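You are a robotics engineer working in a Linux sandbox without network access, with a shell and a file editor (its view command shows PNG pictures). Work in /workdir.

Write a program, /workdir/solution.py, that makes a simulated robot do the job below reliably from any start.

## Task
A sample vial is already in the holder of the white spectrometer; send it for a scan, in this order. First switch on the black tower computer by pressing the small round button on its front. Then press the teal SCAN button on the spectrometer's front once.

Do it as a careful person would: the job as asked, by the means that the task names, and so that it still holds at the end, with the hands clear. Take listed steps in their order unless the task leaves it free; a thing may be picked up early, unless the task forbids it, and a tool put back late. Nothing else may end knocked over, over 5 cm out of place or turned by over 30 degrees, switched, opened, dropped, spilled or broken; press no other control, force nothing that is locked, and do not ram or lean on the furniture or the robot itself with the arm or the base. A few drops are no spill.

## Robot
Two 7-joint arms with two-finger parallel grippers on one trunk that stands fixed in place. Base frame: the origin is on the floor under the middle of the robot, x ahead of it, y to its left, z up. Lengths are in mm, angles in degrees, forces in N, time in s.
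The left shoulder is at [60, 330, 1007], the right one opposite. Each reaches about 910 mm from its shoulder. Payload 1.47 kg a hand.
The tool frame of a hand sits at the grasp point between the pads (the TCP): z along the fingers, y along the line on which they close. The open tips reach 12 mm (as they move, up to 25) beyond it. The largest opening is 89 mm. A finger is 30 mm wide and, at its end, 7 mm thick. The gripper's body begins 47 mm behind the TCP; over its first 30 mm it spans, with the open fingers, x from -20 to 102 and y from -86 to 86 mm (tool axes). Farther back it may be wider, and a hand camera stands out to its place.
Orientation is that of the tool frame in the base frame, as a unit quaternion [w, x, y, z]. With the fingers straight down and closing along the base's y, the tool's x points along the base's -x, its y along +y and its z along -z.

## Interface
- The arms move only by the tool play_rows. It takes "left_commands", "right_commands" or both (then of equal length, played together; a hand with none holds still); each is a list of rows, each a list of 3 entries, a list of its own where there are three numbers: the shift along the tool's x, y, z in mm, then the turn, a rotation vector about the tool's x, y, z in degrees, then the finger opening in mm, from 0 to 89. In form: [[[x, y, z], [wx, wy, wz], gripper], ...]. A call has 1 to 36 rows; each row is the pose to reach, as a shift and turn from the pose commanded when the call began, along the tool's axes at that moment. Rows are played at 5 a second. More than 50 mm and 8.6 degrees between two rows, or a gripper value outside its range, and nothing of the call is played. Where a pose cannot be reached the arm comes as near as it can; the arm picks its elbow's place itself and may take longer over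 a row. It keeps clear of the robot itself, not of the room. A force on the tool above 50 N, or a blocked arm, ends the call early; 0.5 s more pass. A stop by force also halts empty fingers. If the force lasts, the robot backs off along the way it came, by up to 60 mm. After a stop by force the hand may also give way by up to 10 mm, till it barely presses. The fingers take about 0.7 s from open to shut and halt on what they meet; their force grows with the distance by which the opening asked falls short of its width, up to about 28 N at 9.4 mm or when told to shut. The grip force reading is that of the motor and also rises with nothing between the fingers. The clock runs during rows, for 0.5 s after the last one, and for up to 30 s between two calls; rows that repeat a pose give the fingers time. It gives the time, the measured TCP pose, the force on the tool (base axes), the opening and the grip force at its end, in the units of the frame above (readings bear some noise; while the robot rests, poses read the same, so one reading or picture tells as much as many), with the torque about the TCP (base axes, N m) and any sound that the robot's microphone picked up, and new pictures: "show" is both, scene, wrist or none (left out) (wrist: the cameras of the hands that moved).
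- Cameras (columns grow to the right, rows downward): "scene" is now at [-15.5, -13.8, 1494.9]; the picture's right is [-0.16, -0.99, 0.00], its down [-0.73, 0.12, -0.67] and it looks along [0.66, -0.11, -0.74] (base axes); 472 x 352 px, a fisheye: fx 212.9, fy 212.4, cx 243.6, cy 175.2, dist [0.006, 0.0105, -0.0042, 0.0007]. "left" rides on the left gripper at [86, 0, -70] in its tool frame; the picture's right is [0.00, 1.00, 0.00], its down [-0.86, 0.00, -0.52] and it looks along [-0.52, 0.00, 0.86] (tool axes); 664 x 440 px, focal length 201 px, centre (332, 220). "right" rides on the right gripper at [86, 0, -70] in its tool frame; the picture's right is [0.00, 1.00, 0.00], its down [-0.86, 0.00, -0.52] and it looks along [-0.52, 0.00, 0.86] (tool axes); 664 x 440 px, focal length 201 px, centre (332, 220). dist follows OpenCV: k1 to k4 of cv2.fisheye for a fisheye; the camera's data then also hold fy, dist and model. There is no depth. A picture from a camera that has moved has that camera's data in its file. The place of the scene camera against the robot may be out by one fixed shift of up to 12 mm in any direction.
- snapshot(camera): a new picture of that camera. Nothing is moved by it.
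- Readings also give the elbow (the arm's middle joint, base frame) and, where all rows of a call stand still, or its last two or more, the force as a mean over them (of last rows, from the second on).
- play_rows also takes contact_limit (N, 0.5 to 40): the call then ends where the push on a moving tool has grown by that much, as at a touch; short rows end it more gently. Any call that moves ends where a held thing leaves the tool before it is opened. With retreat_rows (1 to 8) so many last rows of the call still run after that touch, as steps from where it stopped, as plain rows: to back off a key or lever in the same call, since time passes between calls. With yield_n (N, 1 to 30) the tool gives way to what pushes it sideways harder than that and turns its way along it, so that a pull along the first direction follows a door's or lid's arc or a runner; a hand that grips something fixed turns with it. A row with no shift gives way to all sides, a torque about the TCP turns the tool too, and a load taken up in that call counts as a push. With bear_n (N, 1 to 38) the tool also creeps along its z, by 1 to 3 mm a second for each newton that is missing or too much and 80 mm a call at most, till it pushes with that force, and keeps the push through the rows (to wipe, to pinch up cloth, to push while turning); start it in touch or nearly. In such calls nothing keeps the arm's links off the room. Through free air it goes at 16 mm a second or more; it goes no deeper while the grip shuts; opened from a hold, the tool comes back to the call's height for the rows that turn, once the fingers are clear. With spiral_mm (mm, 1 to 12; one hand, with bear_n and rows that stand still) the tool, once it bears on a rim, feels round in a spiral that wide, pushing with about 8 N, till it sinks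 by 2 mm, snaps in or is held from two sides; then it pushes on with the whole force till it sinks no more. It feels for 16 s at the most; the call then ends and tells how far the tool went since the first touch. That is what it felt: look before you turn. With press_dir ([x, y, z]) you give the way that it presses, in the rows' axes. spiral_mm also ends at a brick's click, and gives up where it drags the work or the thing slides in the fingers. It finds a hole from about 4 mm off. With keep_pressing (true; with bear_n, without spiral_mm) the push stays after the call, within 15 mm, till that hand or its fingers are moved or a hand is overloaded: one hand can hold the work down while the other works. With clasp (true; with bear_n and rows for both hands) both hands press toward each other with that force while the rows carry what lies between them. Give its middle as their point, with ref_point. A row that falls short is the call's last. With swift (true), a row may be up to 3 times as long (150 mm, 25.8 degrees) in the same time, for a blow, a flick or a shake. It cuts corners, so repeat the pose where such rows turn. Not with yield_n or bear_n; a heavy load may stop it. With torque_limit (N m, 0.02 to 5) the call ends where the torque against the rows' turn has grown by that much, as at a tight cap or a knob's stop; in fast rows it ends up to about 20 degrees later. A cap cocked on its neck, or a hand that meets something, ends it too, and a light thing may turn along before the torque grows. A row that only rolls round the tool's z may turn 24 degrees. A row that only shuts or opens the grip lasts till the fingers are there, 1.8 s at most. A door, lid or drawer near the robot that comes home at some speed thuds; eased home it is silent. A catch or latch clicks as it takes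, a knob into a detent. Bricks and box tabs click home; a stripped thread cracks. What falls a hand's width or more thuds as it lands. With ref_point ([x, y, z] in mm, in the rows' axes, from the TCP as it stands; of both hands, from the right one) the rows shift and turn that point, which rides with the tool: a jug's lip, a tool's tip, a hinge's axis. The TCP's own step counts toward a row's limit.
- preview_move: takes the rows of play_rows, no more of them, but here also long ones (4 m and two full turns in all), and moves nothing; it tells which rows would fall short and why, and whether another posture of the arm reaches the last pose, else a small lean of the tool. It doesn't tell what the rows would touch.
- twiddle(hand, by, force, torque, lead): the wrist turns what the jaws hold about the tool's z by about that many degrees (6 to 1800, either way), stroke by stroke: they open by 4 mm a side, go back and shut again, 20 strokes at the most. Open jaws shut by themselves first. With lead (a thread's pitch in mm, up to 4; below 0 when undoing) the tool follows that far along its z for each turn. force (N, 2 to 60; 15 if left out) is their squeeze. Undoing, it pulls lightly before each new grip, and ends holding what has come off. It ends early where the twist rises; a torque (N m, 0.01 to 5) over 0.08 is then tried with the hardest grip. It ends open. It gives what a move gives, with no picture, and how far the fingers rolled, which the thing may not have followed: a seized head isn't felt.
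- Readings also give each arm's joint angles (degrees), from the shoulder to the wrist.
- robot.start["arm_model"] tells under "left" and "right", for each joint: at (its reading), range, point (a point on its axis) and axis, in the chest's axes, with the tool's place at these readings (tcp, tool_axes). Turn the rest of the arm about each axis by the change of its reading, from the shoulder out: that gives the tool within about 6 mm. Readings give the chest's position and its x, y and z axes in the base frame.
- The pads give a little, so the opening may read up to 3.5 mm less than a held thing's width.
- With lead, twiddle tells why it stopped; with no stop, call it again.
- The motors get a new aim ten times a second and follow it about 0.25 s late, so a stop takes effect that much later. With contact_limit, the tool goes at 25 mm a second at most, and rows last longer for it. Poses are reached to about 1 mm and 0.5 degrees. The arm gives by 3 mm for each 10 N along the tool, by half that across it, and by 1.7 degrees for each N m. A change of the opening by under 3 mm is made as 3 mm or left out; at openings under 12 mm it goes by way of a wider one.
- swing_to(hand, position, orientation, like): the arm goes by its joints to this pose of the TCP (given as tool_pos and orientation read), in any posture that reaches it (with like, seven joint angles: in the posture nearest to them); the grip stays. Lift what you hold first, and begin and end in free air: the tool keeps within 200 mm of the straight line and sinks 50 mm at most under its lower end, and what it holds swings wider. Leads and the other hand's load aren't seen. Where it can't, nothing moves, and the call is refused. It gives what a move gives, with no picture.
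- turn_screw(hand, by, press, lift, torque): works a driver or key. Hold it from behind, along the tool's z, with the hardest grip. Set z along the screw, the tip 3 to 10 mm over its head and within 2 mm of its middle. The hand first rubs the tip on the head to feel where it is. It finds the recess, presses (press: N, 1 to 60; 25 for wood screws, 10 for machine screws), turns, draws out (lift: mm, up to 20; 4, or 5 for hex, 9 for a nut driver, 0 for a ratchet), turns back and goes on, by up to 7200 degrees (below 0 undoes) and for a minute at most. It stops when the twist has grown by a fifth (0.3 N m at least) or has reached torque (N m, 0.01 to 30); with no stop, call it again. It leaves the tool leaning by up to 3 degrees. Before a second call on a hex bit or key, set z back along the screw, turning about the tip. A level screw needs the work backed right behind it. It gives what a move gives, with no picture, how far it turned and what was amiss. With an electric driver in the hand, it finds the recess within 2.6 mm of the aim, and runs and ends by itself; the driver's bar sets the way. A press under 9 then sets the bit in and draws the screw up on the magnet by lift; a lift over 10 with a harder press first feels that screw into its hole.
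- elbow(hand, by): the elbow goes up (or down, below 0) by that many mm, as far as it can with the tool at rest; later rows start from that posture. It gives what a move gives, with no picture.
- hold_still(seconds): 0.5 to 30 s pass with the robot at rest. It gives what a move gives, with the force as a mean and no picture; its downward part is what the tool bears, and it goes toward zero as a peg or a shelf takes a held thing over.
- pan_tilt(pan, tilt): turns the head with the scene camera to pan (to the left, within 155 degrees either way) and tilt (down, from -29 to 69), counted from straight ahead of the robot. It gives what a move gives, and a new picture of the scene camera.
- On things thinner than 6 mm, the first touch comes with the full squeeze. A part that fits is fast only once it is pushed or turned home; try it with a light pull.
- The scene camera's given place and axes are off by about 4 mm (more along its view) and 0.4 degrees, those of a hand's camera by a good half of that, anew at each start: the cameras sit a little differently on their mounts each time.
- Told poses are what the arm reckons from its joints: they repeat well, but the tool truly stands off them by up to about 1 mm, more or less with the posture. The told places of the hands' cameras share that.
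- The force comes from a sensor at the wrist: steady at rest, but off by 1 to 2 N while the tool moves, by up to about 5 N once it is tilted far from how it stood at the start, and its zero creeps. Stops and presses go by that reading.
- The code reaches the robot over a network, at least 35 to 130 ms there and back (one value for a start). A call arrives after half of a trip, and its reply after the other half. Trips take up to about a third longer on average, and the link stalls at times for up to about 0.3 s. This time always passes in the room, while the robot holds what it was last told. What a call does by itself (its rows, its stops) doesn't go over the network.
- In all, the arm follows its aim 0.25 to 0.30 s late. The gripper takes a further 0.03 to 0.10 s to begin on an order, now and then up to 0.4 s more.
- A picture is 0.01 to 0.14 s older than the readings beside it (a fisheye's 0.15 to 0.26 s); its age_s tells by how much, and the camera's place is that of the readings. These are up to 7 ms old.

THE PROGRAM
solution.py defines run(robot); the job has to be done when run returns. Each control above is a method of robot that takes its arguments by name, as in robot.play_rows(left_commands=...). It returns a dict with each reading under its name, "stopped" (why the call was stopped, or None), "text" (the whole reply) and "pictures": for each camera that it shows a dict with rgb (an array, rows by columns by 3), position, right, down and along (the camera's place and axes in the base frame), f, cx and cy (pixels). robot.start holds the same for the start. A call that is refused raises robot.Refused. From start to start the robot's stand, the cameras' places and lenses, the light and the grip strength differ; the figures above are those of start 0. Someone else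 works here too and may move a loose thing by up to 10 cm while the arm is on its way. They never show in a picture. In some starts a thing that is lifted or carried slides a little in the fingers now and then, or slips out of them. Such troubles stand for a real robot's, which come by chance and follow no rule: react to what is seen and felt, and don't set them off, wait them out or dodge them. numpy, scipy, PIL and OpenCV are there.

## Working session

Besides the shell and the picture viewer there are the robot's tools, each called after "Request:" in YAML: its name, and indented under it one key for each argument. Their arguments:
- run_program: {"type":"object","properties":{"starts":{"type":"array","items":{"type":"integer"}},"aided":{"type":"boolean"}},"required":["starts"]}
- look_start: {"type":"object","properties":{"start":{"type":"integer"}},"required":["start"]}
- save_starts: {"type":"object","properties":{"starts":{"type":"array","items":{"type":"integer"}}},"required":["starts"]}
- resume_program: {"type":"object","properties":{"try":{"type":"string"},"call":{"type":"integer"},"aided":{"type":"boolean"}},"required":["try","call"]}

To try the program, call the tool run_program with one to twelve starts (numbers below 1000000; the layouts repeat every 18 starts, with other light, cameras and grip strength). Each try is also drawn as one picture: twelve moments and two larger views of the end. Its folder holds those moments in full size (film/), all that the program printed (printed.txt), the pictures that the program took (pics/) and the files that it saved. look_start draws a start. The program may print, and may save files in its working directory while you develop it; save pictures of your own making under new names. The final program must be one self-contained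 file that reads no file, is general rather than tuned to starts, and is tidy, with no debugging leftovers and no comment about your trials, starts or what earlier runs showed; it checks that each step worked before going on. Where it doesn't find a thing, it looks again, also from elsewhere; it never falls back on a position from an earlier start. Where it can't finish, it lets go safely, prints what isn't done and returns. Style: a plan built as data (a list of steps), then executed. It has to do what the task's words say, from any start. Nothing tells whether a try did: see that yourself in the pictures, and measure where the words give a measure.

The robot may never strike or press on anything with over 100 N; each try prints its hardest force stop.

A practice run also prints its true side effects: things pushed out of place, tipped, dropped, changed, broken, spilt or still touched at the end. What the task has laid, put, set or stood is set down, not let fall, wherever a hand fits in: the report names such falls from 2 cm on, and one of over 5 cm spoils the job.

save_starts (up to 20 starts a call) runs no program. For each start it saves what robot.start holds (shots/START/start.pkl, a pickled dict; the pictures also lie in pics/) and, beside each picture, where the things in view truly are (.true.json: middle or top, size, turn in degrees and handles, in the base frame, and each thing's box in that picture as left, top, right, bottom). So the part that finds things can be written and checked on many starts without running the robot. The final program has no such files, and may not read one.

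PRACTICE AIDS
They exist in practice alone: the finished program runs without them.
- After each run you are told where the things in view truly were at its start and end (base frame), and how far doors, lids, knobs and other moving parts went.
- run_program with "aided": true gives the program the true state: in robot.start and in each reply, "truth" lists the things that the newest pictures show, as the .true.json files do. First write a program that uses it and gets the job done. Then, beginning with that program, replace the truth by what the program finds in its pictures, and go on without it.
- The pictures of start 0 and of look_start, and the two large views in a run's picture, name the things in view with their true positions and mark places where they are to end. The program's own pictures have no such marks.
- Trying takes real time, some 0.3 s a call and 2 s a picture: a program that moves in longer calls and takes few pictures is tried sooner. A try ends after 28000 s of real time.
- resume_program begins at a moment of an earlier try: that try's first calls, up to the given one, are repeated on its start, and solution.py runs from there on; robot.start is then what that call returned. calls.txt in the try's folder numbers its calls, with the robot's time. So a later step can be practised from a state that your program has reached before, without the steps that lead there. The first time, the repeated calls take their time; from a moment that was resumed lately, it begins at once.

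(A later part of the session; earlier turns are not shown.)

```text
start 7: the program ran to its end; ended at 74 s after 34 calls; force stops 0; side effects: none; picture: runs/004_start7/film.png
truly, at the start (base frame, mm): computer power button middle [761.0, 280.0, 1070.0], slid to -0.0 (shut 0.0, open 3.0); raman spectrometer scan button middle [701.0, -175.0, 970.0], slid to -0.0 (shut 0.0, open 3.0)
truly, at the end (base frame, mm): computer power button middle [761.0, 280.0, 1070.0], slid to -0.0 (shut 0.0, open 3.0); raman spectrometer scan button middle [701.0, -175.0, 970.0], slid to -0.0 (shut 0.0, open 3.0); vial cap middle [720.0, -299.0, 955.0], turned -90.0 degrees; sample vial middle [720.0, -300.0, 929.0], turned -90.0 degrees; vial cap middle [820.0, -323.0, 955.0], turned -90.0 degrees; sample vial middle [820.0, -324.0, 929.0], turned -90.0 degrees; computer mouse middle [790.0, 500.0, 919.0], turned -80.0 degrees; raman spectrometer lid middle [921.0, -100.0, 1089.0], turned to -0.0 degrees (shut 0.0, open 62.0); beaker middle [750.0, -530.0, 948.0], turned -90.0 degrees
truly, parts that move: computer power button slides from 0 (shut) to 3 (open) mm: -0 at the start, -0 to -0 on the way, -0 at the end; raman spectrometer scan button slides from 0 (shut) to 3 (open) mm: -0 at the start, -0 to -0 on the way, -0 at the end; raman spectrometer lid turns from 0 (shut) to 62 (open) degrees: -0 at the start, -0 to -0 on the way, -0 at the end
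] [118.9, 327.0, 1299.2] [-0.3, -0.4, 0.1] 0.0
go 26.6 None left [650.8, 243.8, 1089.0] [0.0, 0.793, -0.001, 0.609] [3.4, 4.0, 15.5, 135.9, 30.6, -38.4, -21.0] [129.9, 312.1, 1295.8] [-0.2, 0.0, 0.2] 0.0
go 28.0 None left [660.3, 280.9, 1073.9] [0.0, 0.793, -0.001, 0.609] [-1.8, 5.8, 12.8, 137.4, 17.3, -39.3, -12.0] [140.9, 320.9, 1293.0] [0.1, 0.0, 0.2] 0.0
go 31.4 None left [719.4, 279.2, 1063.5] [0.003, 0.793, 0.002, 0.609] [-1.1, 16.5, 11.7, 124.8, 17.3, -37.7, -14.1] [193.0, 322.0, 1273.0] [-0.2, -0.1, -0.1] 0.0
press 36.8 None left [693.7, 279.4, 1063.5] [0.003, 0.793, 0.002, 0.609] [-1.4, 12.6, 12.1, 130.6, 16.8, -39.5, -12.6] [174.0, 322.3, 1282.0] [-0.1, 0.0, -0.3] 0.0
time_s: 36.8
left_tool_pos: [693.7, 279.4, 1063.5]
left_orientation: [0.003, 0.793, 0.002, 0.609]
left_contact_force: [-0.1, 0.0, -0.3]
left_ft_torque: [0.0, -0.04, -0.02]
left_opening: 0.0
left_gripper_force: 19.3
left_joint angles: [-1.4, 12.6, 12.1, 130.6, 16.8, -39.5, -12.6]
left_elbow: [174.0, 322.3, 1282.0]
right_tool_pos: [600.9, -175.1, 973.6]
right_orientation: [-0.002, 0.795, -0.001, 0.606]
right_contact_force: [0.0, -0.1, 0.5]
right_ft_torque: [0.01, 0.06, 0.0]
right_opening: 0.0
right_gripper_force: 20.1
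right_joint angles: [-91.4, -37.4, 112.6, 146.5, 16.2, -46.2, 29.5]
right_elbow: [113.0, -137.0, 1226.9]
left joints allow a turn about the tool's z of: [330.0, -320.0]
a touch in row 18; it went on from row 27
chest position: [0.1, 0.2, 1006.9]
chest axes: [[1.0, 0.0, 0.0], [0.0, 1.0, 0.0], [0.0, 0.0, 1.0]]
head pan, tilt: [-0.1, 35.0]
heard: click
{"left joints allow a turn about the tool's z of": [330.0, -320.0], 'a touch in row 18; it went on from row 27': '', 'heard': 'click'}
go 38.1 None left [661.4, 279.8, 1074.4] [0.0, 0.793, -0.001, 0.609] [-1.1, 6.0, 12.3, 137.1, 17.7, -39.3, -12.3] [142.1, 320.0, 1293.0] [-0.3, 0.1, 0.0] 0.0
go 54.1 None right [658.8, -175.3, 963.4] [-0.003, 0.793, 0.0, 0.609] [-104.2, -44.0, 118.5, 135.2, 11.3, -44.7, 34.6] [159.0, -127.0, 1199.9] [0.0, 0.1, 0.5] 0.0
press 59.5 None right [634.2, -175.0, 964.1] [-0.002, 0.793, 0.0, 0.609] [-99.3, -42.5, 116.3, 140.1, 13.0, -46.1, 33.9] [141.2, -125.1, 1207.0] [-0.4, 0.6, 0.2] 0.0
['heard: click']
{"right joints allow a turn about the tool's z of": [180.0, -310.0], 'a touch in row 19; it went on from row 27': '', 'heard': 'click'}
go 60.9 None right [601.2, -175.2, 973.0] [0.002, 0.793, 0.002, 0.609] [-90.9, -39.2, 111.8, 146.6, 15.7, -46.4, 31.1] [112.0, -129.8, 1222.0] [-0.4, 0.3, 0.2] 0.0

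start 8: the program ran to its end; ended at 75 s after 34 calls; force stops 0; side effects: none; picture: runs/004_start8/film.png
truly, at the start (base frame, mm): computer power button middle [711.0, 230.0, 1070.0], slid to -0.0 (shut 0.0, open 3.0); raman spectrometer scan button middle [651.0, -225.0, 970.0], slid to -0.0 (shut 0.0, open 3.0)
truly, at the end (base frame, mm): computer power button middle [711.0, 230.0, 1070.0], slid to -0.0 (shut 0.0, open 3.0); raman spectrometer scan button middle [651.0, -225.0, 970.0], slid to -0.0 (shut 0.0, open 3.0); vial cap middle [670.0, -349.0, 955.0], turned -90.0 degrees; sample vial middle [670.0, -350.0, 929.0], turned -90.0 degrees; vial cap middle [770.0, -373.0, 955.0], turned -90.0 degrees; sample vial middle [770.0, -374.0, 929.0], turned -90.0 degrees; computer mouse middle [740.0, 450.0, 919.0], turned -80.0 degrees; raman spectrometer lid middle [871.0, -150.0, 1089.0], turned to -0.0 degrees (shut 0.0, open 62.0); beaker middle [700.0, -580.0, 948.0], turned -90.0 degrees
truly, parts that move: computer power button slides from 0 (shut) to 3 (open) mm: -0 at the start, -0 to -0 on the way, -0 at the end; raman spectrometer scan button slides from 0 (shut) to 3 (open) mm: -0 at the start, -0 to -0 on the way, -0 at the end; raman spectrometer lid turns from 0 (shut) to 62 (open) degrees: -0 at the start, -0 to -0 on the way, -0 at the end
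9, 303.1, 1302.9] [0.0, -0.3, 0.2] 0.0
go 26.5 None left [601.3, 194.6, 1089.6] [-0.002, 0.793, 0.0, 0.609] [-17.1, 0.3, 48.6, 139.3, 48.0, -43.2, -30.4] [106.0, 303.0, 1300.1] [0.1, 0.0, 0.2] 0.0
go 28.0 None left [610.2, 230.4, 1072.9] [0.001, 0.793, 0.002, 0.609] [-20.9, 0.9, 44.3, 143.4, 34.3, -43.4, -20.3] [112.0, 311.0, 1299.0] [0.2, -0.2, 0.2] 0.0
go 31.4 None left [669.0, 229.4, 1063.8] [0.001, 0.793, -0.001, 0.609] [-17.9, 14.1, 41.4, 131.0, 35.1, -45.0, -30.0] [174.9, 331.0, 1282.1] [0.1, -0.1, 0.4] 0.0
press 36.9 None left [644.0, 229.8, 1063.5] [0.001, 0.793, -0.001, 0.609] [-18.6, 9.5, 42.0, 136.6, 34.2, -45.5, -25.9] [153.1, 324.2, 1290.0] [0.1, 0.0, 0.4] 0.0
time_s: 36.9
left_tool_pos: [644.0, 229.8, 1063.5]
left_orientation: [0.001, 0.793, -0.001, 0.609]
left_contact_force: [0.1, 0.0, 0.4]
left_ft_torque: [0.06, 0.07, 0.02]
left_opening: 0.0
left_gripper_force: 22.7
left_joint angles: [-18.6, 9.5, 42.0, 136.6, 34.2, -45.5, -25.9]
left_elbow: [153.1, 324.2, 1290.0]
right_tool_pos: [551.0, -224.7, 973.9]
right_orientation: [-0.001, 0.794, 0.001, 0.608]
right_contact_force: [-0.1, -0.3, -0.2]
right_ft_torque: [0.01, -0.02, 0.05]
right_opening: 0.0
right_gripper_force: 23.0
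right_joint angles: [-89.8, -27.4, 109.6, 158.7, 14.8, -55.9, 22.7]
right_elbow: [109.1, -179.9, 1258.8]
left joints allow a turn about the tool's z of: [150.0, -290.0]
a touch in row 19; it went on from row 27
chest position: [-0.0, -0.1, 1007.0]
chest axes: [[1.0, 0.0, 0.0], [0.0, 1.0, 0.0], [0.0, 0.0, 1.0]]
head pan, tilt: [0.1, 34.9]
heard: click
{"left joints allow a turn about the tool's z of": [150.0, -290.0], 'a touch in row 19; it went on from row 27': '', 'heard': 'click'}
go 38.4 None left [610.8, 230.1, 1073.7] [0.001, 0.793, -0.001, 0.609] [-19.5, 0.7, 42.7, 143.4, 33.7, -43.1, -20.2] [111.0, 310.1, 1300.0] [0.1, 0.0, 0.3] 0.0
go 54.7 None right [608.8, -225.2, 963.2] [-0.001, 0.794, 0.001, 0.608] [-104.2, -35.8, 116.8, 147.8, 8.2, -53.9, 30.2] [151.9, -157.1, 1230.9] [-0.2, -0.5, -0.1] 0.0
press 60.2 None right [583.8, -225.6, 963.8] [-0.001, 0.794, 0.0, 0.608] [-99.0, -33.9, 114.1, 152.6, 10.0, -55.4, 29.2] [136.0, -158.9, 1238.0] [0.0, -0.4, 0.0] 0.0
['heard: click']
{"right joints allow a turn about the tool's z of": [170.0, -300.0], 'a touch in row 19; it went on from row 27': '', 'heard': 'click'}
go 61.6 None right [551.1, -224.1, 973.7] [0.0, 0.794, 0.0, 0.608] [-88.7, -28.9, 108.1, 158.8, 13.9, -55.5, 24.7] [106.0, -173.1, 1256.2] [0.6, -0.6, -0.2] 0.0

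start 12: the program crashed; ended at 8 s after 3 calls; force stops 0; side effects: none; picture: runs/004_start12/film.png
truly, at the start (base frame, mm): raman spectrometer scan button middle [701.0, -175.0, 970.0], slid to -0.0 (shut 0.0, open 3.0)
truly, at the end (base frame, mm): computer power button middle [761.0, 280.0, 1070.0], slid to -0.0 (shut 0.0, open 3.0); raman spectrometer scan button middle [701.0, -175.0, 970.0], slid to -0.0 (shut 0.0, open 3.0); vial cap middle [720.0, -299.0, 955.0], turned -90.0 degrees; sample vial middle [720.0, -300.0, 929.0], turned -90.0 degrees
truly, parts that move: raman spectrometer scan button slides from 0 (shut) to 3 (open) mm: -0 at the start, -0 to -0 on the way, -0 at the end; computer power button slides from 0 (shut) to 3 (open) mm: -0 at the start, -0 to -0 on the way, -0 at the end
 3.8 None left [420.1, 399.6, 1229.7] [0.002, 0.867, -0.001, 0.498] [-10.4, -58.4, -3.8, 146.5, 16.6, 34.3, -23.0] [-159.1, 293.1, 1205.1] [-1.7, 1.6, 0.8] 88.8
 6.9 None right [419.8, -400.8, 1230.5] [0.0, 0.866, -0.001, 0.499] [-11.3, -58.5, -3.3, 146.5, 17.4, 34.3, -23.5] [-159.0, -289.0, 1205.1] [-0.2, -0.2, 0.1] 88.8
Traceback (most recent call last):
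  File "solution.py", line 47, in run
    B=np.array(T['computer power button']['handles'][0]);C=np.array(T['raman spectrometer scan button']['handles'][0])
               ~^^^^^^^^^^^^^^^^^^^^^^^^^
KeyError: 'computer power button'

start 13: the program ran to its end; ended at 75 s after 34 calls; force stops 0; side effects: none; picture: runs/004_start13/film.png
truly, at the start (base frame, mm): computer power button middle [711.0, 230.0, 1070.0], slid to -0.0 (shut 0.0, open 3.0); raman spectrometer scan button middle [651.0, -225.0, 970.0], slid to -0.0 (shut 0.0, open 3.0)
truly, at the end (base frame, mm): computer power button middle [711.0, 230.0, 1070.0], slid to -0.0 (shut 0.0, open 3.0); raman spectrometer scan button middle [651.0, -225.0, 970.0], slid to -0.0 (shut 0.0, open 3.0); vial cap middle [670.0, -349.0, 955.0], turned -90.0 degrees; sample vial middle [670.0, -350.0, 929.0], turned -90.0 degrees; vial cap middle [770.0, -373.0, 955.0], turned -90.0 degrees; sample vial middle [770.0, -374.0, 929.0], turned -90.0 degrees; computer mouse middle [740.0, 450.0, 919.0], turned -80.0 degrees; raman spectrometer lid middle [871.0, -150.0, 1089.0], turned to -0.0 degrees (shut 0.0, open 62.0); beaker middle [700.0, -580.0, 948.0], turned -90.0 degrees
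truly, parts that move: computer power button slides from 0 (shut) to 3 (open) mm: -0 at the start, -0 to -0 on the way, -0 at the end; raman spectrometer scan button slides from 0 (shut) to 3 (open) mm: -0 at the start, -0 to -0 on the way, -0 at the end; raman spectrometer lid turns from 0 (shut) to 62 (open) degrees: -0 at the start, -0 to -0 on the way, -0 at the end
1, 303.0, 1303.1] [0.1, -0.4, 0.1] 0.0
go 26.6 None left [601.2, 194.1, 1088.9] [0.0, 0.793, 0.001, 0.61] [-18.3, 0.5, 49.7, 139.4, 47.6, -43.4, -29.8] [107.0, 303.1, 1299.8] [0.2, -0.2, 0.2] 0.0
go 28.1 None left [610.7, 230.6, 1073.2] [0.001, 0.795, -0.001, 0.606] [-22.2, 0.2, 45.2, 143.5, 33.8, -42.2, -20.1] [109.1, 309.9, 1300.0] [0.2, -0.3, 0.1] 0.0
go 31.5 None left [668.6, 230.4, 1063.8] [0.001, 0.793, -0.002, 0.609] [-18.9, 14.2, 42.4, 131.1, 34.9, -45.1, -30.2] [175.0, 331.8, 1281.9] [0.1, -0.3, 0.2] 0.0
press 37.3 None left [644.4, 229.5, 1063.5] [-0.001, 0.792, 0.001, 0.61] [-19.0, 9.9, 42.9, 136.2, 35.2, -46.0, -26.8] [155.0, 325.0, 1289.0] [0.3, -0.3, 0.1] 0.0
time_s: 37.3
left_tool_pos: [644.4, 229.5, 1063.5]
left_orientation: [-0.001, 0.792, 0.001, 0.61]
left_contact_force: [0.3, -0.3, 0.1]
left_ft_torque: [-0.03, 0.05, 0.0]
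left_opening: 0.0
left_gripper_force: 22.3
left_joint angles: [-19.0, 9.9, 42.9, 136.2, 35.2, -46.0, -26.8]
left_elbow: [155.0, 325.0, 1289.0]
right_tool_pos: [550.7, -224.4, 973.2]
right_orientation: [0.0, 0.794, 0.0, 0.607]
right_contact_force: [0.6, -0.1, 0.3]
right_ft_torque: [0.01, 0.06, 0.02]
right_opening: 0.0
right_gripper_force: 22.2
right_joint angles: [-90.1, -27.0, 110.1, 158.7, 15.3, -55.9, 22.1]
right_elbow: [110.0, -180.8, 1260.1]
left joints allow a turn about the tool's z of: [150.0, -290.0]
a touch in row 20; it went on from row 27
chest position: [-0.1, 0.0, 1007.1]
chest axes: [[1.0, 0.0001, -0.0001], [-0.0001, 1.0, 0.0001], [0.0001, -0.0001, 1.0]]
head pan, tilt: [0.1, 35.1]
heard: click
{"left joints allow a turn about the tool's z of": [150.0, -290.0], 'a touch in row 20; it went on from row 27': '', 'heard': 'click'}
go 38.8 None left [611.5, 230.8, 1073.9] [-0.001, 0.792, 0.001, 0.61] [-20.1, 1.0, 43.6, 143.1, 34.7, -43.5, -21.0] [112.7, 311.0, 1299.1] [0.0, -0.3, 0.1] 0.0
go 55.0 None right [609.2, -225.5, 963.4] [0.0, 0.794, 0.0, 0.607] [-104.4, -35.4, 117.1, 147.7, 8.3, -53.6, 29.7] [152.0, -159.1, 1232.0] [0.1, -0.1, 0.7] 0.0
press 60.5 None right [584.3, -225.2, 963.4] [0.0, 0.794, 0.0, 0.607] [-99.2, -33.6, 114.5, 152.5, 10.3, -55.2, 28.7] [136.0, -160.1, 1239.0] [0.1, 0.0, 0.4] 0.0
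['heard: click']
{"right joints allow a turn about the tool's z of": [170.0, -300.0], 'a touch in row 19; it went on from row 27': '', 'heard': 'click'}
go 62.0 None right [550.4, -224.9, 973.4] [0.0, 0.792, 0.0, 0.611] [-89.5, -29.0, 108.9, 158.8, 14.2, -56.3, 24.6] [107.9, -173.0, 1255.2] [0.1, -0.2, 0.4] 0.0

start 15: the program crashed; ended at 8 s after 3 calls; force stops 0; side effects: none; picture: runs/004_start15/film.png
truly, at the start (base frame, mm): raman spectrometer scan button middle [651.0, -225.0, 970.0], slid to -0.0 (shut 0.0, open 3.0)
truly, at the end (base frame, mm): computer power button middle [711.0, 230.0, 1070.0], slid to -0.0 (shut 0.0, open 3.0); raman spectrometer scan button middle [651.0, -225.0, 970.0], slid to -0.0 (shut 0.0, open 3.0); vial cap middle [670.0, -349.0, 955.0], turned -90.0 degrees; sample vial middle [670.0, -350.0, 929.0], turned -90.0 degrees; beaker middle [700.0, -580.0, 948.0], turned -90.0 degrees; vial cap middle [770.0, -373.0, 955.0], turned -90.0 degrees; computer mouse middle [740.0, 450.0, 919.0], turned -80.0 degrees
truly, parts that move: raman spectrometer scan button slides from 0 (shut) to 3 (open) mm: -0 at the start, -0 to -0 on the way, -0 at the end; computer power button slides from 0 (shut) to 3 (open) mm: -0 at the start, -0 to -0 on the way, -0 at the end
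 4.0 None left [420.1, 400.3, 1229.4] [0.001, 0.866, 0.0, 0.5] [-10.6, -58.6, -3.7, 146.7, 16.8, 34.1, -23.2] [-159.1, 292.1, 1204.9] [0.2, -0.2, 0.3] 88.8
 7.0 None right [419.5, -400.2, 1230.0] [-0.001, 0.866, 0.0, 0.5] [-11.2, -58.6, -3.3, 146.7, 17.8, 34.3, -23.9] [-159.0, -289.9, 1204.0] [-0.2, 0.1, 0.0] 88.8
Traceback (most recent call last):
  File "solution.py", line 47, in run
    B=np.array(T['computer power button']['handles'][0]);C=np.array(T['raman spectrometer scan button']['handles'][0])
               ~^^^^^^^^^^^^^^^^^^^^^^^^^
KeyError: 'computer power button'

start 16: the program ran to its end; ended at 76 s after 34 calls; force stops 0; side effects: none; picture: runs/004_start16/film.png
truly, at the start (base frame, mm): computer power button middle [711.0, 230.0, 1070.0], slid to -0.0 (shut 0.0, open 3.0); raman spectrometer scan button middle [651.0, -225.0, 970.0], slid to -0.0 (shut 0.0, open 3.0)
truly, at the end (base frame, mm): computer power button middle [711.0, 230.0, 1070.0], slid to -0.0 (shut 0.0, open 3.0); raman spectrometer scan button middle [651.0, -225.0, 970.0], slid to -0.0 (shut 0.0, open 3.0); vial cap middle [670.0, -349.0, 955.0], turned -90.0 degrees; sample vial middle [670.0, -350.0, 929.0], turned -90.0 degrees; vial cap middle [770.0, -373.0, 955.0], turned -90.0 degrees; sample vial middle [770.0, -374.0, 929.0], turned -90.0 degrees; computer mouse middle [740.0, 450.0, 919.0], turned -80.0 degrees; raman spectrometer lid middle [871.0, -150.0, 1089.0], turned to -0.0 degrees (shut 0.0, open 62.0); beaker middle [700.0, -580.0, 948.0], turned -90.0 degrees
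truly, parts that move: computer power button slides from 0 (shut) to 3 (open) mm: -0 at the start, -0 to -0 on the way, -0 at the end; raman spectrometer scan button slides from 0 (shut) to 3 (open) mm: -0 at the start, -0 to -0 on the way, -0 at the end; raman spectrometer lid turns from 0 (shut) to 62 (open) degrees: -0 at the start, -0 to -0 on the way, -0 at the end
 [77.0, 304.0, 1303.1] [-0.1, 0.2, -0.7] 0.0
go 27.6 None left [600.6, 195.0, 1089.2] [0.002, 0.794, 0.0, 0.607] [-17.1, -0.3, 48.0, 139.8, 46.9, -42.4, -29.0] [102.9, 302.1, 1300.1] [0.6, 0.6, -0.7] 0.0
go 29.1 None left [610.9, 230.1, 1073.9] [-0.003, 0.791, -0.002, 0.611] [-20.5, 1.1, 43.9, 143.3, 34.1, -43.9, -20.9] [113.0, 311.1, 1299.1] [0.3, 0.0, -0.7] 0.0
go 32.5 None left [669.3, 230.7, 1064.1] [0.001, 0.794, 0.001, 0.608] [-17.6, 13.9, 41.0, 130.9, 35.4, -44.6, -30.0] [173.9, 329.9, 1282.0] [0.3, 0.4, -0.9] 0.0
press 38.1 None left [644.1, 230.0, 1063.4] [0.001, 0.794, 0.0, 0.608] [-18.2, 9.4, 41.6, 136.4, 34.6, -45.2, -26.0] [153.1, 323.9, 1290.1] [0.4, 0.0, -0.8] 0.0
time_s: 38.1
left_tool_pos: [644.1, 230.0, 1063.4]
left_orientation: [0.001, 0.794, 0.0, 0.608]
left_contact_force: [0.4, 0.0, -0.8]
left_ft_torque: [0.05, -0.09, -0.01]
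left_opening: 0.0
left_gripper_force: 19.3
left_joint angles: [-18.2, 9.4, 41.6, 136.4, 34.6, -45.2, -26.0]
left_elbow: [153.1, 323.9, 1290.1]
right_tool_pos: [551.1, -225.0, 973.8]
right_orientation: [-0.001, 0.794, -0.003, 0.608]
right_contact_force: [0.0, -0.5, 0.5]
right_ft_torque: [0.04, 0.06, 0.02]
right_opening: 0.0
right_gripper_force: 18.4
right_joint angles: [-89.9, -27.4, 109.6, 158.7, 15.0, -55.8, 23.0]
right_elbow: [109.0, -179.9, 1258.9]
left joints allow a turn about the tool's z of: [150.0, -290.0]
a touch in row 19; it went on from row 27
chest position: [0.0, 0.1, 1007.1]
chest axes: [[1.0, 0.0, 0.0], [0.0, 1.0, 0.0], [0.0, 0.0, 1.0]]
head pan, tilt: [0.0, 35.0]
heard: click
{"left joints allow a turn about the tool's z of": [150.0, -290.0], 'a touch in row 19; it went on from row 27': '', 'heard': 'click'}
go 39.6 None left [610.9, 230.7, 1074.0] [0.001, 0.794, 0.0, 0.607] [-19.1, 0.5, 42.2, 143.3, 34.1, -42.7, -20.3] [111.1, 310.0, 1299.9] [0.3, 0.2, -0.6] 0.0
go 55.9 None right [608.8, -225.3, 963.7] [0.002, 0.793, 0.0, 0.609] [-103.8, -35.9, 116.6, 147.8, 8.6, -53.7, 30.1] [151.0, -156.1, 1231.1] [-0.1, -0.4, 0.2] 0.0
press 61.6 None right [583.6, -225.3, 964.0] [0.002, 0.793, 0.0, 0.609] [-98.6, -34.1, 114.0, 152.6, 10.4, -55.2, 29.1] [135.0, -157.0, 1237.8] [0.3, -0.4, 0.4] 0.0
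['heard: click']
{"right joints allow a turn about the tool's z of": [170.0, -300.0], 'a touch in row 19; it went on from row 27': '', 'heard': 'click'}
go 63.0 None right [551.8, -225.4, 973.5] [-0.002, 0.793, -0.002, 0.609] [-89.2, -29.0, 108.3, 158.7, 13.7, -55.7, 25.2] [108.0, -173.0, 1255.0] [0.0, -0.4, 0.4] 0.0
```

```bash
cd /workdir; cat > view1.py <<'E'
import pickle,glob,cv2,numpy as np
def proj(p,P):
    d=np.array(P)-p['position'];z=d@p['along']
    return p['cx']+p['f']*(d@p['right'])/z,p['cy']+p['f']*(d@p['down'])/z
rows=[]
for f in sorted(glob.glob('runs/004*/log.pkl')):
    B,C,L=pickle.load(open(f,'rb'));row=[]
    for tag,h,t,p in L:
        if tag in('boot','scan'): continue
        u,v=proj(p,B if h=='left' else C);w=26 if tag=='survey' else 44
        a=cv2.getRectSubPix(p['rgb'],(2*w,2*w),(u-.5,v-.5))
        row.append(cv2.resize(a,(104,104),interpolation=cv2.INTER_CUBIC)[...,::-1])
    rows.append(np.hstack(row))
cv2.imwrite('a.png',np.vstack(rows))
rows=[]
for f in sorted(glob.glob('runs/004*/log.pkl')):
    B,C,L=pickle.load(open(f,'rb'));row=[]
    for i,(tag,h,t,p) in enumerate(L):
        if h!='right' or i<8: continue
        u,v=proj(p,C+[6,80,0])
        a=cv2.getRectSubPix(p['rgb'],(150,60),(u-.5,v-.5))[...,::-1].copy();cv2.putText(a,str(t),(2,10),0,.35,(0,0,255))
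        row.append(a)
    rows.append(np.hstack(row))
cv2.imwrite('b.png',np.vstack(rows))
E
python3 view1.py
```

```text
(no output)
```

View /workdir/a.png

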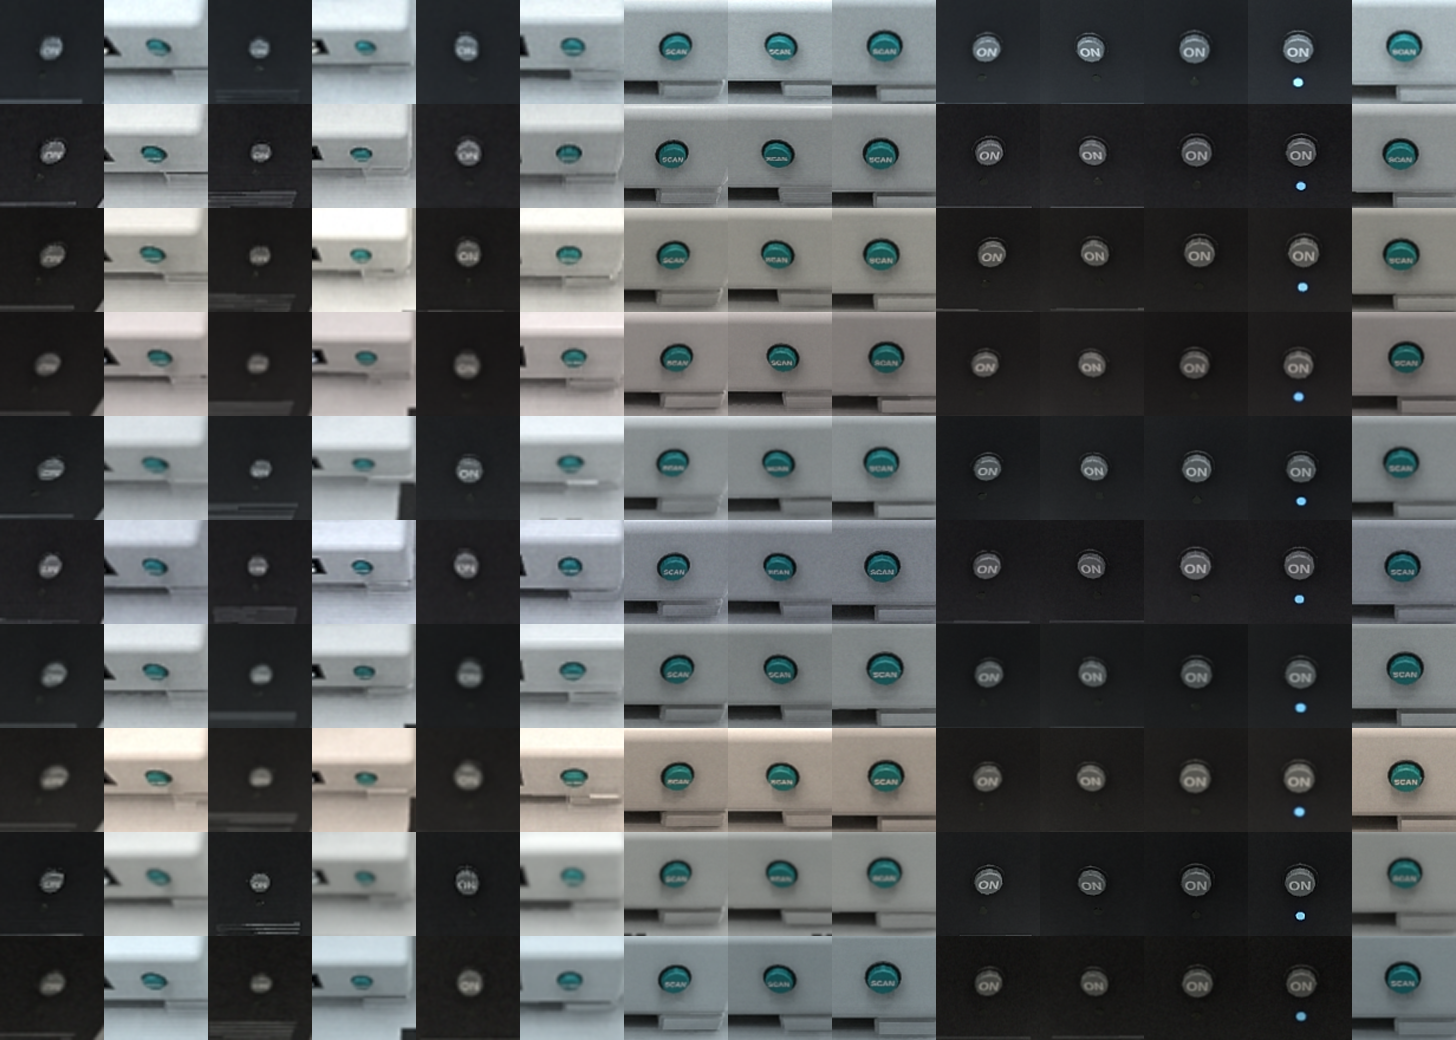

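View /workdir/b.png

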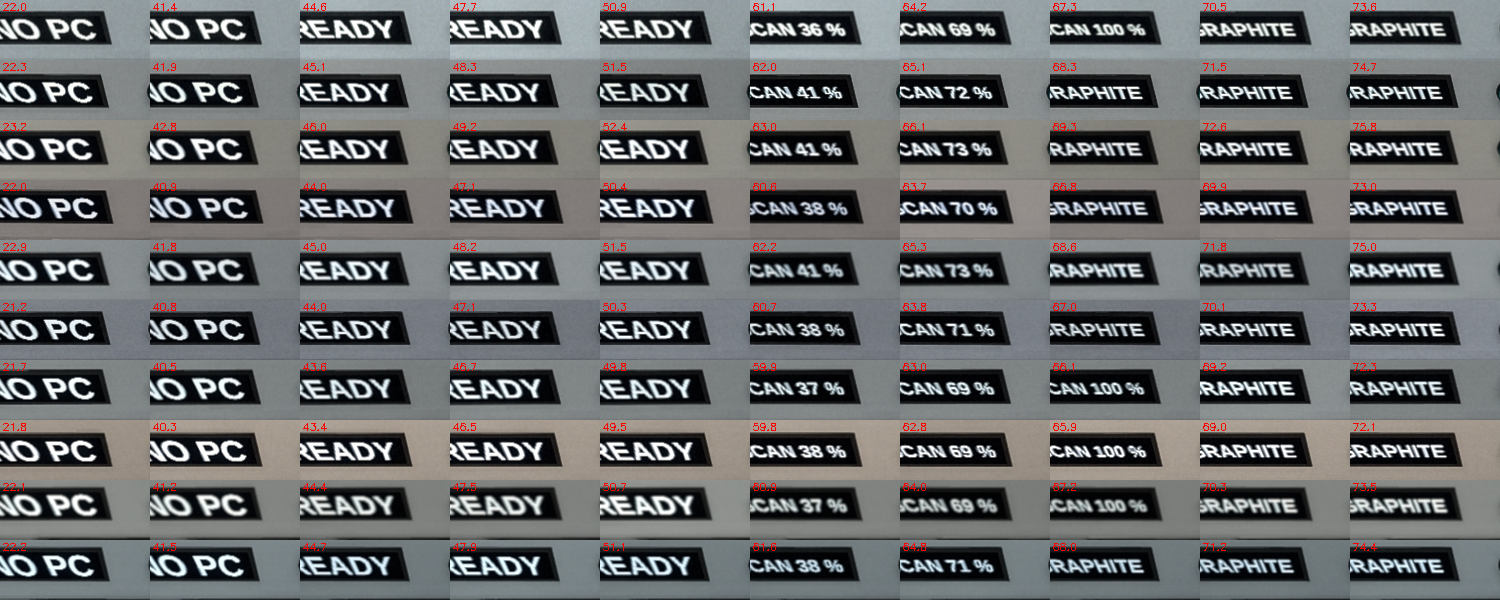

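Create /workdir/solution.py:
```python
"""Switch the tower computer on, then start one scan on the spectrometer.

Both buttons are triangulated with the hand cameras, first from afar and then from close by, and
are pressed with the shut fingertips. The click, the computer's lamp and the spectrometer's
display tell whether each step took. Lengths are in mm, angles in degrees, in the base frame.
"""
from collections import namedtuple
from itertools import combinations

import cv2
import numpy as np
from scipy.spatial.transform import Rotation

UP = np.array([0.0, 0.0, 1.0])
SIDES = {"left": 1, "right": -1}
SHOULDER = np.array([60.0, 330.0, 1007.0])
REACH = 950
FINGERTIP = np.array([15.0, 0.0, 24.0])  # leading edge of the shut fingers, in tool axes

# Poses near the trunk from which the left hand overlooks the bench, as (place, pitch, yaw);
# the right hand mirrors them. The first ones are always used, the others when those fail.
LOOKOUTS = [
    ((420, 400, 1230), 30, 0),
    ((420, 340, 1300), 30, 0),
    ((430, 280, 1210), 30, 0),
    ((430, 230, 1300), 25, -15),
    ((400, 480, 1300), 25, 15),
    ((400, 520, 1200), 20, 25),
    ((420, 400, 1160), 20, 0),
]
USUAL_LOOKOUTS = 3
ELBOW_UP_POSTURE = [0, -45, 0, 140, 0, 10, 0]

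# Places of the fingertip as (back, left, up) from a button.
CLOSE_VIEWS = [(80, 35, 25), (80, -35, 25), (70, 0, 10)]
READING_VIEWS = [(70, 0, 10), (85, 30, 20), (85, -20, 35)]
PRESS_PITCH = 15
PRESS_FROM = 32
PRESS_FORCES = (7, 9, 12)  # N, for the first attempt and for repeats after a miss

BUTTON_WIDTH = (13, 42)
BOOT_TIMEOUT = 90
SCAN_TIMEOUT = 40
DISPLAY_WORDS = ("NO PC", "READY")
WORD_SHAPE = (100, 20)

Spot = namedtuple("Spot", "pixel width inside around")
Button = namedtuple("Button", "name spots_in")
Step = namedtuple("Step", "what action arguments")


class Unfinished(Exception):
    """A step that cannot be completed."""


# Geometry

def front_axes(yaw):
    """Rows: the ways back, left and up for someone who faces a front along this yaw."""
    c, s = np.cos(np.radians(yaw)), np.sin(np.radians(yaw))
    return np.array([[-c, -s, 0], [-s, c, 0], UP])


def pointing(pitch, yaw):
    """Tool axes with the camera on top and the fingers pitched down along this yaw."""
    level = np.array([[0, 0, 1], [0, -1, 0], [1, 0, 0]])
    return Rotation.from_euler("ZY", [yaw, pitch], degrees=True).as_matrix() @ level


def lookout_pose(hand, lookout):
    place, pitch, yaw = lookout
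    return np.multiply(place, [1, SIDES[hand], 1]), pointing(pitch, yaw * SIDES[hand])


def ray(picture, pixel):
    across = (pixel[0] + 0.5 - picture["cx"]) / picture["f"]
    down = (pixel[1] + 0.5 - picture["cy"]) / picture["f"]
    way = picture["along"] + across * picture["right"] + down * picture["down"]
    return way / np.linalg.norm(way)


def project(picture, points):
    """The pixels of the points, and their depths."""
    offsets = points - picture["position"]
    depth = np.maximum(offsets @ picture["along"], 1e-3)
    column = picture["cx"] - 0.5 + picture["f"] * (offsets @ picture["right"]) / depth
    row = picture["cy"] - 0.5 + picture["f"] * (offsets @ picture["down"]) / depth
    return np.stack([column, row], axis=-1), depth


def triangulate(sightings):
    """The point nearest to the rays of these (picture, spot) pairs."""
    matrix, vector = np.zeros((3, 3)), np.zeros(3)
    for picture, spot in sightings:
        way = ray(picture, spot.pixel)
        across = np.eye(3) - np.outer(way, way)
        matrix += across
        vector += across @ picture["position"]
    return np.linalg.lstsq(matrix, vector, rcond=None)[0]


def within_reach(point):
    mirrored = np.array([point[0], abs(point[1]), point[2]])
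    return point[0] > 480 and np.linalg.norm(mirrored - SHOULDER) < REACH


# Finding the buttons

def balanced(picture):
    """The picture, smoothed and scaled so that its light surfaces are neutral and near 1."""
    rgb = cv2.GaussianBlur(picture["rgb"].astype(np.float32), (0, 0), 0.8)
    pixels = rgb[::3, ::3].reshape(-1, 3)
    brightness = pixels.mean(axis=1)
    white = np.median(pixels[brightness >= np.percentile(brightness, 75)], axis=0)
    return rgb / np.maximum(white, 1)


def round_spots(mask, grey):
    """The compact oval patches of a mask, with the brightness inside and round them."""
    contours, tree = cv2.findContours(mask.astype(np.uint8), cv2.RETR_CCOMP, cv2.CHAIN_APPROX_NONE)
    angles = np.linspace(0, 2 * np.pi, 32, endpoint=False)
    circle = np.stack([np.cos(angles), np.sin(angles)], axis=1)
    spots = []
    for index, contour in enumerate(contours):
        area = cv2.contourArea(contour)
        if tree[0, index, 3] >= 0 or not 10 < area < 2500:
            continue
        hull = cv2.moments(cv2.convexHull(contour))
        middle = np.array([hull["m10"], hull["m01"]]) / hull["m00"]
        spread = np.array([[hull["mu20"], hull["mu11"]], [hull["mu11"], hull["mu02"]]])
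        variances, axes = np.linalg.eigh(spread / hull["m00"])
        radii = 2 * np.sqrt(np.maximum(variances, 0)) + 0.5
        if area < 0.7 * hull["m00"] or radii[0] < 0.35 * radii[1]:
            continue
        rings = [circle * size for size in (0.3 * radii, 0.6 * radii, 1.4 * radii + 2, 1.8 * radii + 2)]
        pixels = (middle + np.array(rings) @ axes.T).astype(np.float32)
        values = cv2.remap(grey, pixels, None, cv2.INTER_LINEAR, borderMode=cv2.BORDER_REPLICATE)
        spots.append(Spot(middle, 2 * radii[1], float(np.median(values[:2])), values[2:].ravel()))
    return spots


def power_spots(picture):
    """Light round spots that stand alone on a black surface."""
    grey = balanced(picture).mean(axis=2)
    floor = cv2.morphologyEx(grey, cv2.MORPH_OPEN, np.ones((41, 41), np.uint8))
    spots = []
    for spot in round_spots(grey > 1.45 * floor + 0.04, grey):
        black, brightest = np.percentile(spot.around, [50, 95])
        if black < min(0.4, 0.6 * spot.inside) and brightest - black < 0.3 * (spot.inside - black):
            spots.append(spot)
    return spots


def scan_spots(picture):
    """Teal round spots on a lighter surface."""
    rgb = balanced(picture)
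    red, green, blue = rgb.transpose(2, 0, 1)
    teal = (np.minimum(green, blue) - red - 0.5 * abs(green - blue)) / (rgb.sum(axis=2) + 0.2)
    mask = cv2.morphologyEx((teal > 0.05).astype(np.uint8), cv2.MORPH_CLOSE, np.ones((3, 3), np.uint8))
    return [spot for spot in round_spots(mask, rgb.mean(axis=2))
            if np.median(spot.around) > max(0.3, 1.15 * spot.inside)]


POWER = Button("power button", power_spots)
SCAN = Button("SCAN button", scan_spots)


def spot_at(picture, spots, point, slack):
    """The button-sized spot within so many pixels of where the point shows, or None."""
    pixel, depth = project(picture, point)
    for spot in spots:
        width = spot.width * depth / picture["f"]
        if np.linalg.norm(spot.pixel - pixel) < slack and BUTTON_WIDTH[0] < width < BUTTON_WIDTH[1]:
            return spot
    return None


def locate(button, pictures, near=None):
    """The place of the button on which most pictures agree, three at least, or None."""
    views = [(picture, button.spots_in(picture)) for picture in pictures]
    best, best_rank = None, None
    for (first, first_spots), (second, second_spots) in combinations(views, 2):
        for pair in ([(first, a), (second, b)] for a in first_spots for b in second_spots):
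            point = triangulate(pair)
            if not within_reach(point) or (near is not None and np.linalg.norm(point - near) > 130):
                continue
            matches = [(picture, spot_at(picture, spots, point, 4)) for picture, spots in views]
            sightings = [(picture, spot) for picture, spot in matches if spot is not None]
            if len(sightings) < 3:
                continue
            point = triangulate(sightings)
            misfit = np.mean([np.linalg.norm(project(picture, point)[0] - spot.pixel)
                              for picture, spot in sightings])
            rank = (len(sightings), -misfit)
            if best is None or rank > best_rank:
                best, best_rank = point, rank
    return best


def front_yaw(pictures, place):
    """The yaw along which to face the front at this place, from its level edges, or None."""
    detector = cv2.createLineSegmentDetector()
    yaws, weights = [], []
    for picture in pictures:
        lines = detector.detect(cv2.cvtColor(picture["rgb"], cv2.COLOR_RGB2GRAY))[0]
        middle, depth = project(picture, place)
        for ends in [] if lines is None else lines.reshape(-1, 2, 2):
            length = np.linalg.norm(ends[1] - ends[0])
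            distance = np.linalg.norm(ends.mean(axis=0) - middle) * depth / picture["f"]
            edge = np.cross(np.cross(ray(picture, ends[0]), ray(picture, ends[1])), UP)
            yaw = (np.degrees(np.arctan2(edge[1], edge[0])) % 180) - 90
            if length > 30 and distance < 130 and abs(yaw) < 35:
                yaws.append(yaw)
                weights.append(length)
    if len(yaws) < 3:
        return None
    order = np.argsort(yaws)
    running = np.cumsum(np.array(weights)[order])
    return float(np.array(yaws)[order][np.searchsorted(running, running[-1] / 2)])


# Reading the lamp and the display

def head_on(picture, image, place, yaw, half_width, half_height):
    """The front round a button as seen head on, at one pixel to the mm."""
    _, left, up = front_axes(yaw)
    rows, columns = np.mgrid[-half_height:half_height + 1, -half_width:half_width + 1]
    points = place - columns[..., None] * left - rows[..., None] * up
    pixels = project(picture, points)[0].astype(np.float32)
    return cv2.remap(image, pixels, None, cv2.INTER_LINEAR, borderMode=cv2.BORDER_REPLICATE)


def lamp_lit(picture, place, yaw):
    """Whether a bright coloured lamp shows near the power button."""
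    front = head_on(picture, balanced(picture), place, yaw, 50, 55)
    brightest, dimmest = front.max(axis=2), front.min(axis=2)
    return np.count_nonzero((brightest > 0.55) & (brightest - dimmest > 0.2)) >= 8


def word_pattern(ink):
    """Lettering (0 to 1) cut to its bounds and normalised, so that a dot product compares two."""
    left, top, width, height = cv2.boundingRect((ink > 0.5).astype(np.uint8))
    word = cv2.resize(ink[top:top + height, left:left + width], WORD_SHAPE, interpolation=cv2.INTER_AREA)
    word = cv2.GaussianBlur(word, (0, 0), 1.5).ravel()
    word = word - word.mean()
    return word / max(np.linalg.norm(word), 1e-6)


def printed(word):
    ink = np.zeros((120, 80 * len(word)), np.uint8)
    cv2.putText(ink, word, (20, 90), cv2.FONT_HERSHEY_SIMPLEX, 2.5, 1, 11)
    return word_pattern(ink.astype(np.float32))


def display_pattern(picture, place, yaw):
    """The lettering in the dark window beside the SCAN button, or None if none is seen."""
    grey = head_on(picture, picture["rgb"].astype(np.float32).mean(axis=2), place, yaw, 220, 60)
    housing = np.median(grey[40:81, 190:251])
    dark = (grey < 0.5 * housing).astype(np.uint8)
    contours, _ = cv2.findContours(dark, cv2.RETR_EXTERNAL, cv2.CHAIN_APPROX_SIMPLE)
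    for contour in sorted(contours, key=cv2.contourArea, reverse=True):
        left, top, width, height = cv2.boundingRect(contour)
        if height < 15 or width < 2 * height or cv2.contourArea(contour) < 0.75 * width * height:
            continue
        window = np.zeros_like(dark)
        cv2.drawContours(window, [cv2.convexHull(contour)], -1, 1, cv2.FILLED)
        window = cv2.erode(window, np.ones((7, 7), np.uint8)) > 0
        black, white = np.percentile(grey[window], [10, 98])
        if white > 0.6 * housing:
            return word_pattern((window * np.clip((grey - black) / (white - black), 0, 1)).astype(np.float32))
    return None


def read_word(pattern):
    """Which of the display's known words the lettering is, or None."""
    if pattern is None:
        return None
    score, word = max((pattern @ printed(word), word) for word in DISPLAY_WORDS)
    return word if score > 0.5 else None


def differs(pattern, other):
    return pattern is not None and other is not None and pattern @ other < 0.8


# The job

class Job:
    """The robot's latest readings, what has been found, and the steps of the plan."""

    def __init__(self, robot):
        self.robot = robot
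        self.readings = robot.start
        self.overviews = []
        self.lookouts_used = 0
        self.place = {}
        self.yaw = {}
        self.hands_at_work = {}
        self.ready_pattern = None

    # Moving and looking

    def pose(self, hand):
        w, x, y, z = self.readings[hand + "_orientation"]
        return np.array(self.readings[hand + "_tool_pos"]), Rotation.from_quat([x, y, z, w]).as_matrix()

    def move(self, goals):
        """Take each hand straight to its (place, axes), fingers shut; gives their pictures."""
        moves, count = {}, 3
        for hand, (place, axes) in goals.items():
            now, now_axes = self.pose(hand)
            shift = now_axes.T @ (place - now)
            turn = Rotation.from_matrix(now_axes.T @ axes).as_rotvec(degrees=True)
            moves[hand] = shift, turn
            count = max(count, int(np.linalg.norm(shift) / 24) + 1, int(np.linalg.norm(turn) / 4) + 1)
        eased = (1 - np.cos(np.linspace(0, np.pi, min(count, 34) + 1)[1:])) / 2
        commands = {hand + "_commands": [[(shift * part).tolist(), (turn * part).tolist(), 0]
                                         for part in [*eased, 1, 1]]
                    for hand, (shift, turn) in moves.items()}
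        self.readings = self.robot.play_rows(**commands, show="wrist")
        if self.readings["stopped"]:
            raise Unfinished(f"a move was stopped: {self.readings['stopped']}")
        return [self.readings["pictures"].get(hand) or self.snapshot(hand) for hand in goals]

    def snapshot(self, hand):
        return self.robot.snapshot(camera=hand)["pictures"][hand]

    def wait(self, seconds):
        self.readings = self.robot.hold_still(seconds=seconds)

    def hand_for(self, button):
        return self.hands_at_work.setdefault(button, "left" if self.place[button][1] > 0 else "right")

    def stand_before(self, button, offset):
        """Hold the fingertip (back, left, up) from the button; gives the hand's picture."""
        axes = pointing(PRESS_PITCH, self.yaw[button])
        place = self.place[button] + np.array(offset) @ front_axes(self.yaw[button]) - axes @ FINGERTIP
        return self.move({self.hand_for(button): (place, axes)})[0]

    def look_over_bench(self):
        lookout = LOOKOUTS[self.lookouts_used]
        self.lookouts_used += 1
        self.overviews += self.move({hand: lookout_pose(hand, lookout) for hand in SIDES})

    def in_place(self, button):
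        """Whether the button still shows where it was measured."""
        picture = self.stand_before(button, CLOSE_VIEWS[-1])
        return spot_at(picture, button.spots_in(picture), self.place[button], 4) is not None

    def press(self, button, force):
        """One stroke onto the button and straight off again; tells whether it clicked."""
        if not self.in_place(button):
            self.measure(button)
        hand = self.hand_for(button)
        self.stand_before(button, (PRESS_FROM, 0, 0))
        now, axes = self.pose(hand)
        back = front_axes(self.yaw[button])[0]
        miss = self.place[button] + PRESS_FROM * back - (now + axes @ FINGERTIP)
        if np.linalg.norm(miss) > 5:
            raise Unfinished(f"the hand cannot get in front of the {button.name}")
        stroke = [*range(4, PRESS_FROM - 14, 4), *range(PRESS_FROM - 14, PRESS_FROM + 11)]
        retreat = [stroke[-1] - way for way in (10, 25, 40)]
        rows = [[(-way * axes.T @ back).tolist(), [0, 0, 0], 0] for way in stroke + retreat]
        self.readings = self.robot.play_rows(**{hand + "_commands": rows}, contact_limit=force,
                                             retreat_rows=len(retreat))
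        return "click" in str(self.readings.get("heard", ""))

    def computer_on(self):
        return lamp_lit(self.stand_before(POWER, READING_VIEWS[0]), self.place[POWER], self.yaw[POWER])

    def display(self):
        """The lettering on the spectrometer's display, from the first view that shows it."""
        for view in READING_VIEWS:
            pattern = display_pattern(self.stand_before(SCAN, view), self.place[SCAN], self.yaw[SCAN])
            if pattern is not None:
                return pattern
        return None

    # Steps

    def raise_hands(self):
        for hand in SIDES:
            for lookout in LOOKOUTS[:USUAL_LOOKOUTS]:
                place, axes = lookout_pose(hand, lookout)
                x, y, z, w = Rotation.from_matrix(axes).as_quat().tolist()
                try:
                    self.readings = self.robot.swing_to(hand=hand, position=place.tolist(),
                                                        orientation=[w, x, y, z], like=ELBOW_UP_POSTURE)
                except self.robot.Refused:
                    continue
                if np.linalg.norm(self.pose(hand)[0] - place) < 15:
                    break
            else:
                raise Unfinished(f"the {hand} hand reaches no lookout")

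    def find(self, button):
        while self.lookouts_used < USUAL_LOOKOUTS:
            self.look_over_bench()
        while (place := locate(button, self.overviews)) is None:
            if self.lookouts_used == len(LOOKOUTS):
                raise Unfinished(f"the {button.name} is not seen from any lookout")
            self.look_over_bench()
        self.place[button] = place
        self.yaw[button] = front_yaw(self.overviews, place) or 0.0

    def measure(self, button):
        for further in (0, 0, 30):
            pictures = [self.stand_before(button, np.add(view, (further, 0, further)))
                        for view in CLOSE_VIEWS]
            place = locate(button, pictures, near=self.place[button])
            if place is None:
                continue
            change = np.linalg.norm(place - self.place[button])
            yaw = front_yaw(pictures, place)
            self.place[button] = place
            self.yaw[button] = self.yaw[button] if yaw is None else yaw
            if change < 20:
                return
        raise Unfinished(f"the {button.name} is not confirmed from close by")

    def switch_on(self):
        """The button toggles, so only a press that neither clicked nor lit the lamp is repeated."""
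        if self.computer_on():
            return
        for force in PRESS_FORCES:
            clicked = self.press(POWER, force)
            if self.computer_on() or clicked:
                return
            self.measure(POWER)
        raise Unfinished("the power button does not respond")

    def await_ready(self):
        deadline = self.readings["time_s"] + BOOT_TIMEOUT
        while read_word(pattern := self.display()) != "READY":
            if self.readings["time_s"] > deadline:
                raise Unfinished("the spectrometer does not show READY")
            self.wait(1.5)
        self.ready_pattern = pattern

    def start_scan(self):
        """A press is repeated only if it did not click and the display still reads READY."""
        for force in PRESS_FORCES:
            clicked = self.press(SCAN, force)
            pattern = self.display()
            if differs(pattern, self.ready_pattern):
                return
            if clicked or read_word(pattern) != "READY":
                raise Unfinished("SCAN was pressed, but the display shows no scan")
            self.measure(SCAN)
        raise Unfinished("the SCAN button does not respond")

    def await_result(self):
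        """The progress count changes all the time; the result stays."""
        deadline = self.readings["time_s"] + SCAN_TIMEOUT
        before = self.display()
        while self.readings["time_s"] < deadline:
            self.wait(2.5)
            pattern = self.display()
            if pattern is not None and before is not None and pattern @ before > 0.98:
                if read_word(pattern) == "NO PC":
                    raise Unfinished("the spectrometer has lost the computer")
                return
            before = pattern
        raise Unfinished("the display shows no result")

    def withdraw(self):
        """Back each working hand straight off its front, then take it to its lookout."""
        for button, hand in list(self.hands_at_work.items()):
            now, axes = self.pose(hand)
            back = front_axes(self.yaw[button])[0]
            gap = (now + axes @ FINGERTIP - self.place[button]) @ back
            if gap < 60:
                self.move({hand: (now + (70 - gap) * back, axes)})
            place, axes = lookout_pose(hand, LOOKOUTS[0])
            self.move({hand: (place, axes)})
            if np.linalg.norm(self.pose(hand)[0] - place) > 50:
                raise Unfinished(f"the {hand} hand does not get back")
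            del self.hands_at_work[button]


PLAN = [
    Step("raise the hands to overlook the bench", Job.raise_hands, ()),
    Step("find the computer's power button", Job.find, (POWER,)),
    Step("find the spectrometer's SCAN button", Job.find, (SCAN,)),
    Step("measure the power button from close by", Job.measure, (POWER,)),
    Step("switch the computer on", Job.switch_on, ()),
    Step("take the hand off the computer", Job.withdraw, ()),
    Step("measure the SCAN button from close by", Job.measure, (SCAN,)),
    Step("wait until the spectrometer is ready", Job.await_ready, ()),
    Step("press SCAN once", Job.start_scan, ()),
    Step("see the scan through", Job.await_result, ()),
    Step("take the hand off the spectrometer", Job.withdraw, ()),
]


def run(robot):
    job = Job(robot)
    for index, step in enumerate(PLAN):
        try:
            step.action(job, *step.arguments)
        except (Unfinished, robot.Refused) as trouble:
            print(f"Stopped: {trouble}.")
            print("Not done: " + "; ".join(left.what for left in PLAN[index:]) + ".")
            try:
                job.withdraw()
            except (Unfinished, robot.Refused) as further:
                print(f"The hands are not clear: {further}.")
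            return
    print("Done: the computer is on and the sample has been scanned.")
```

```text
Existing file was successfully overwritten at /workdir/solution.py
```

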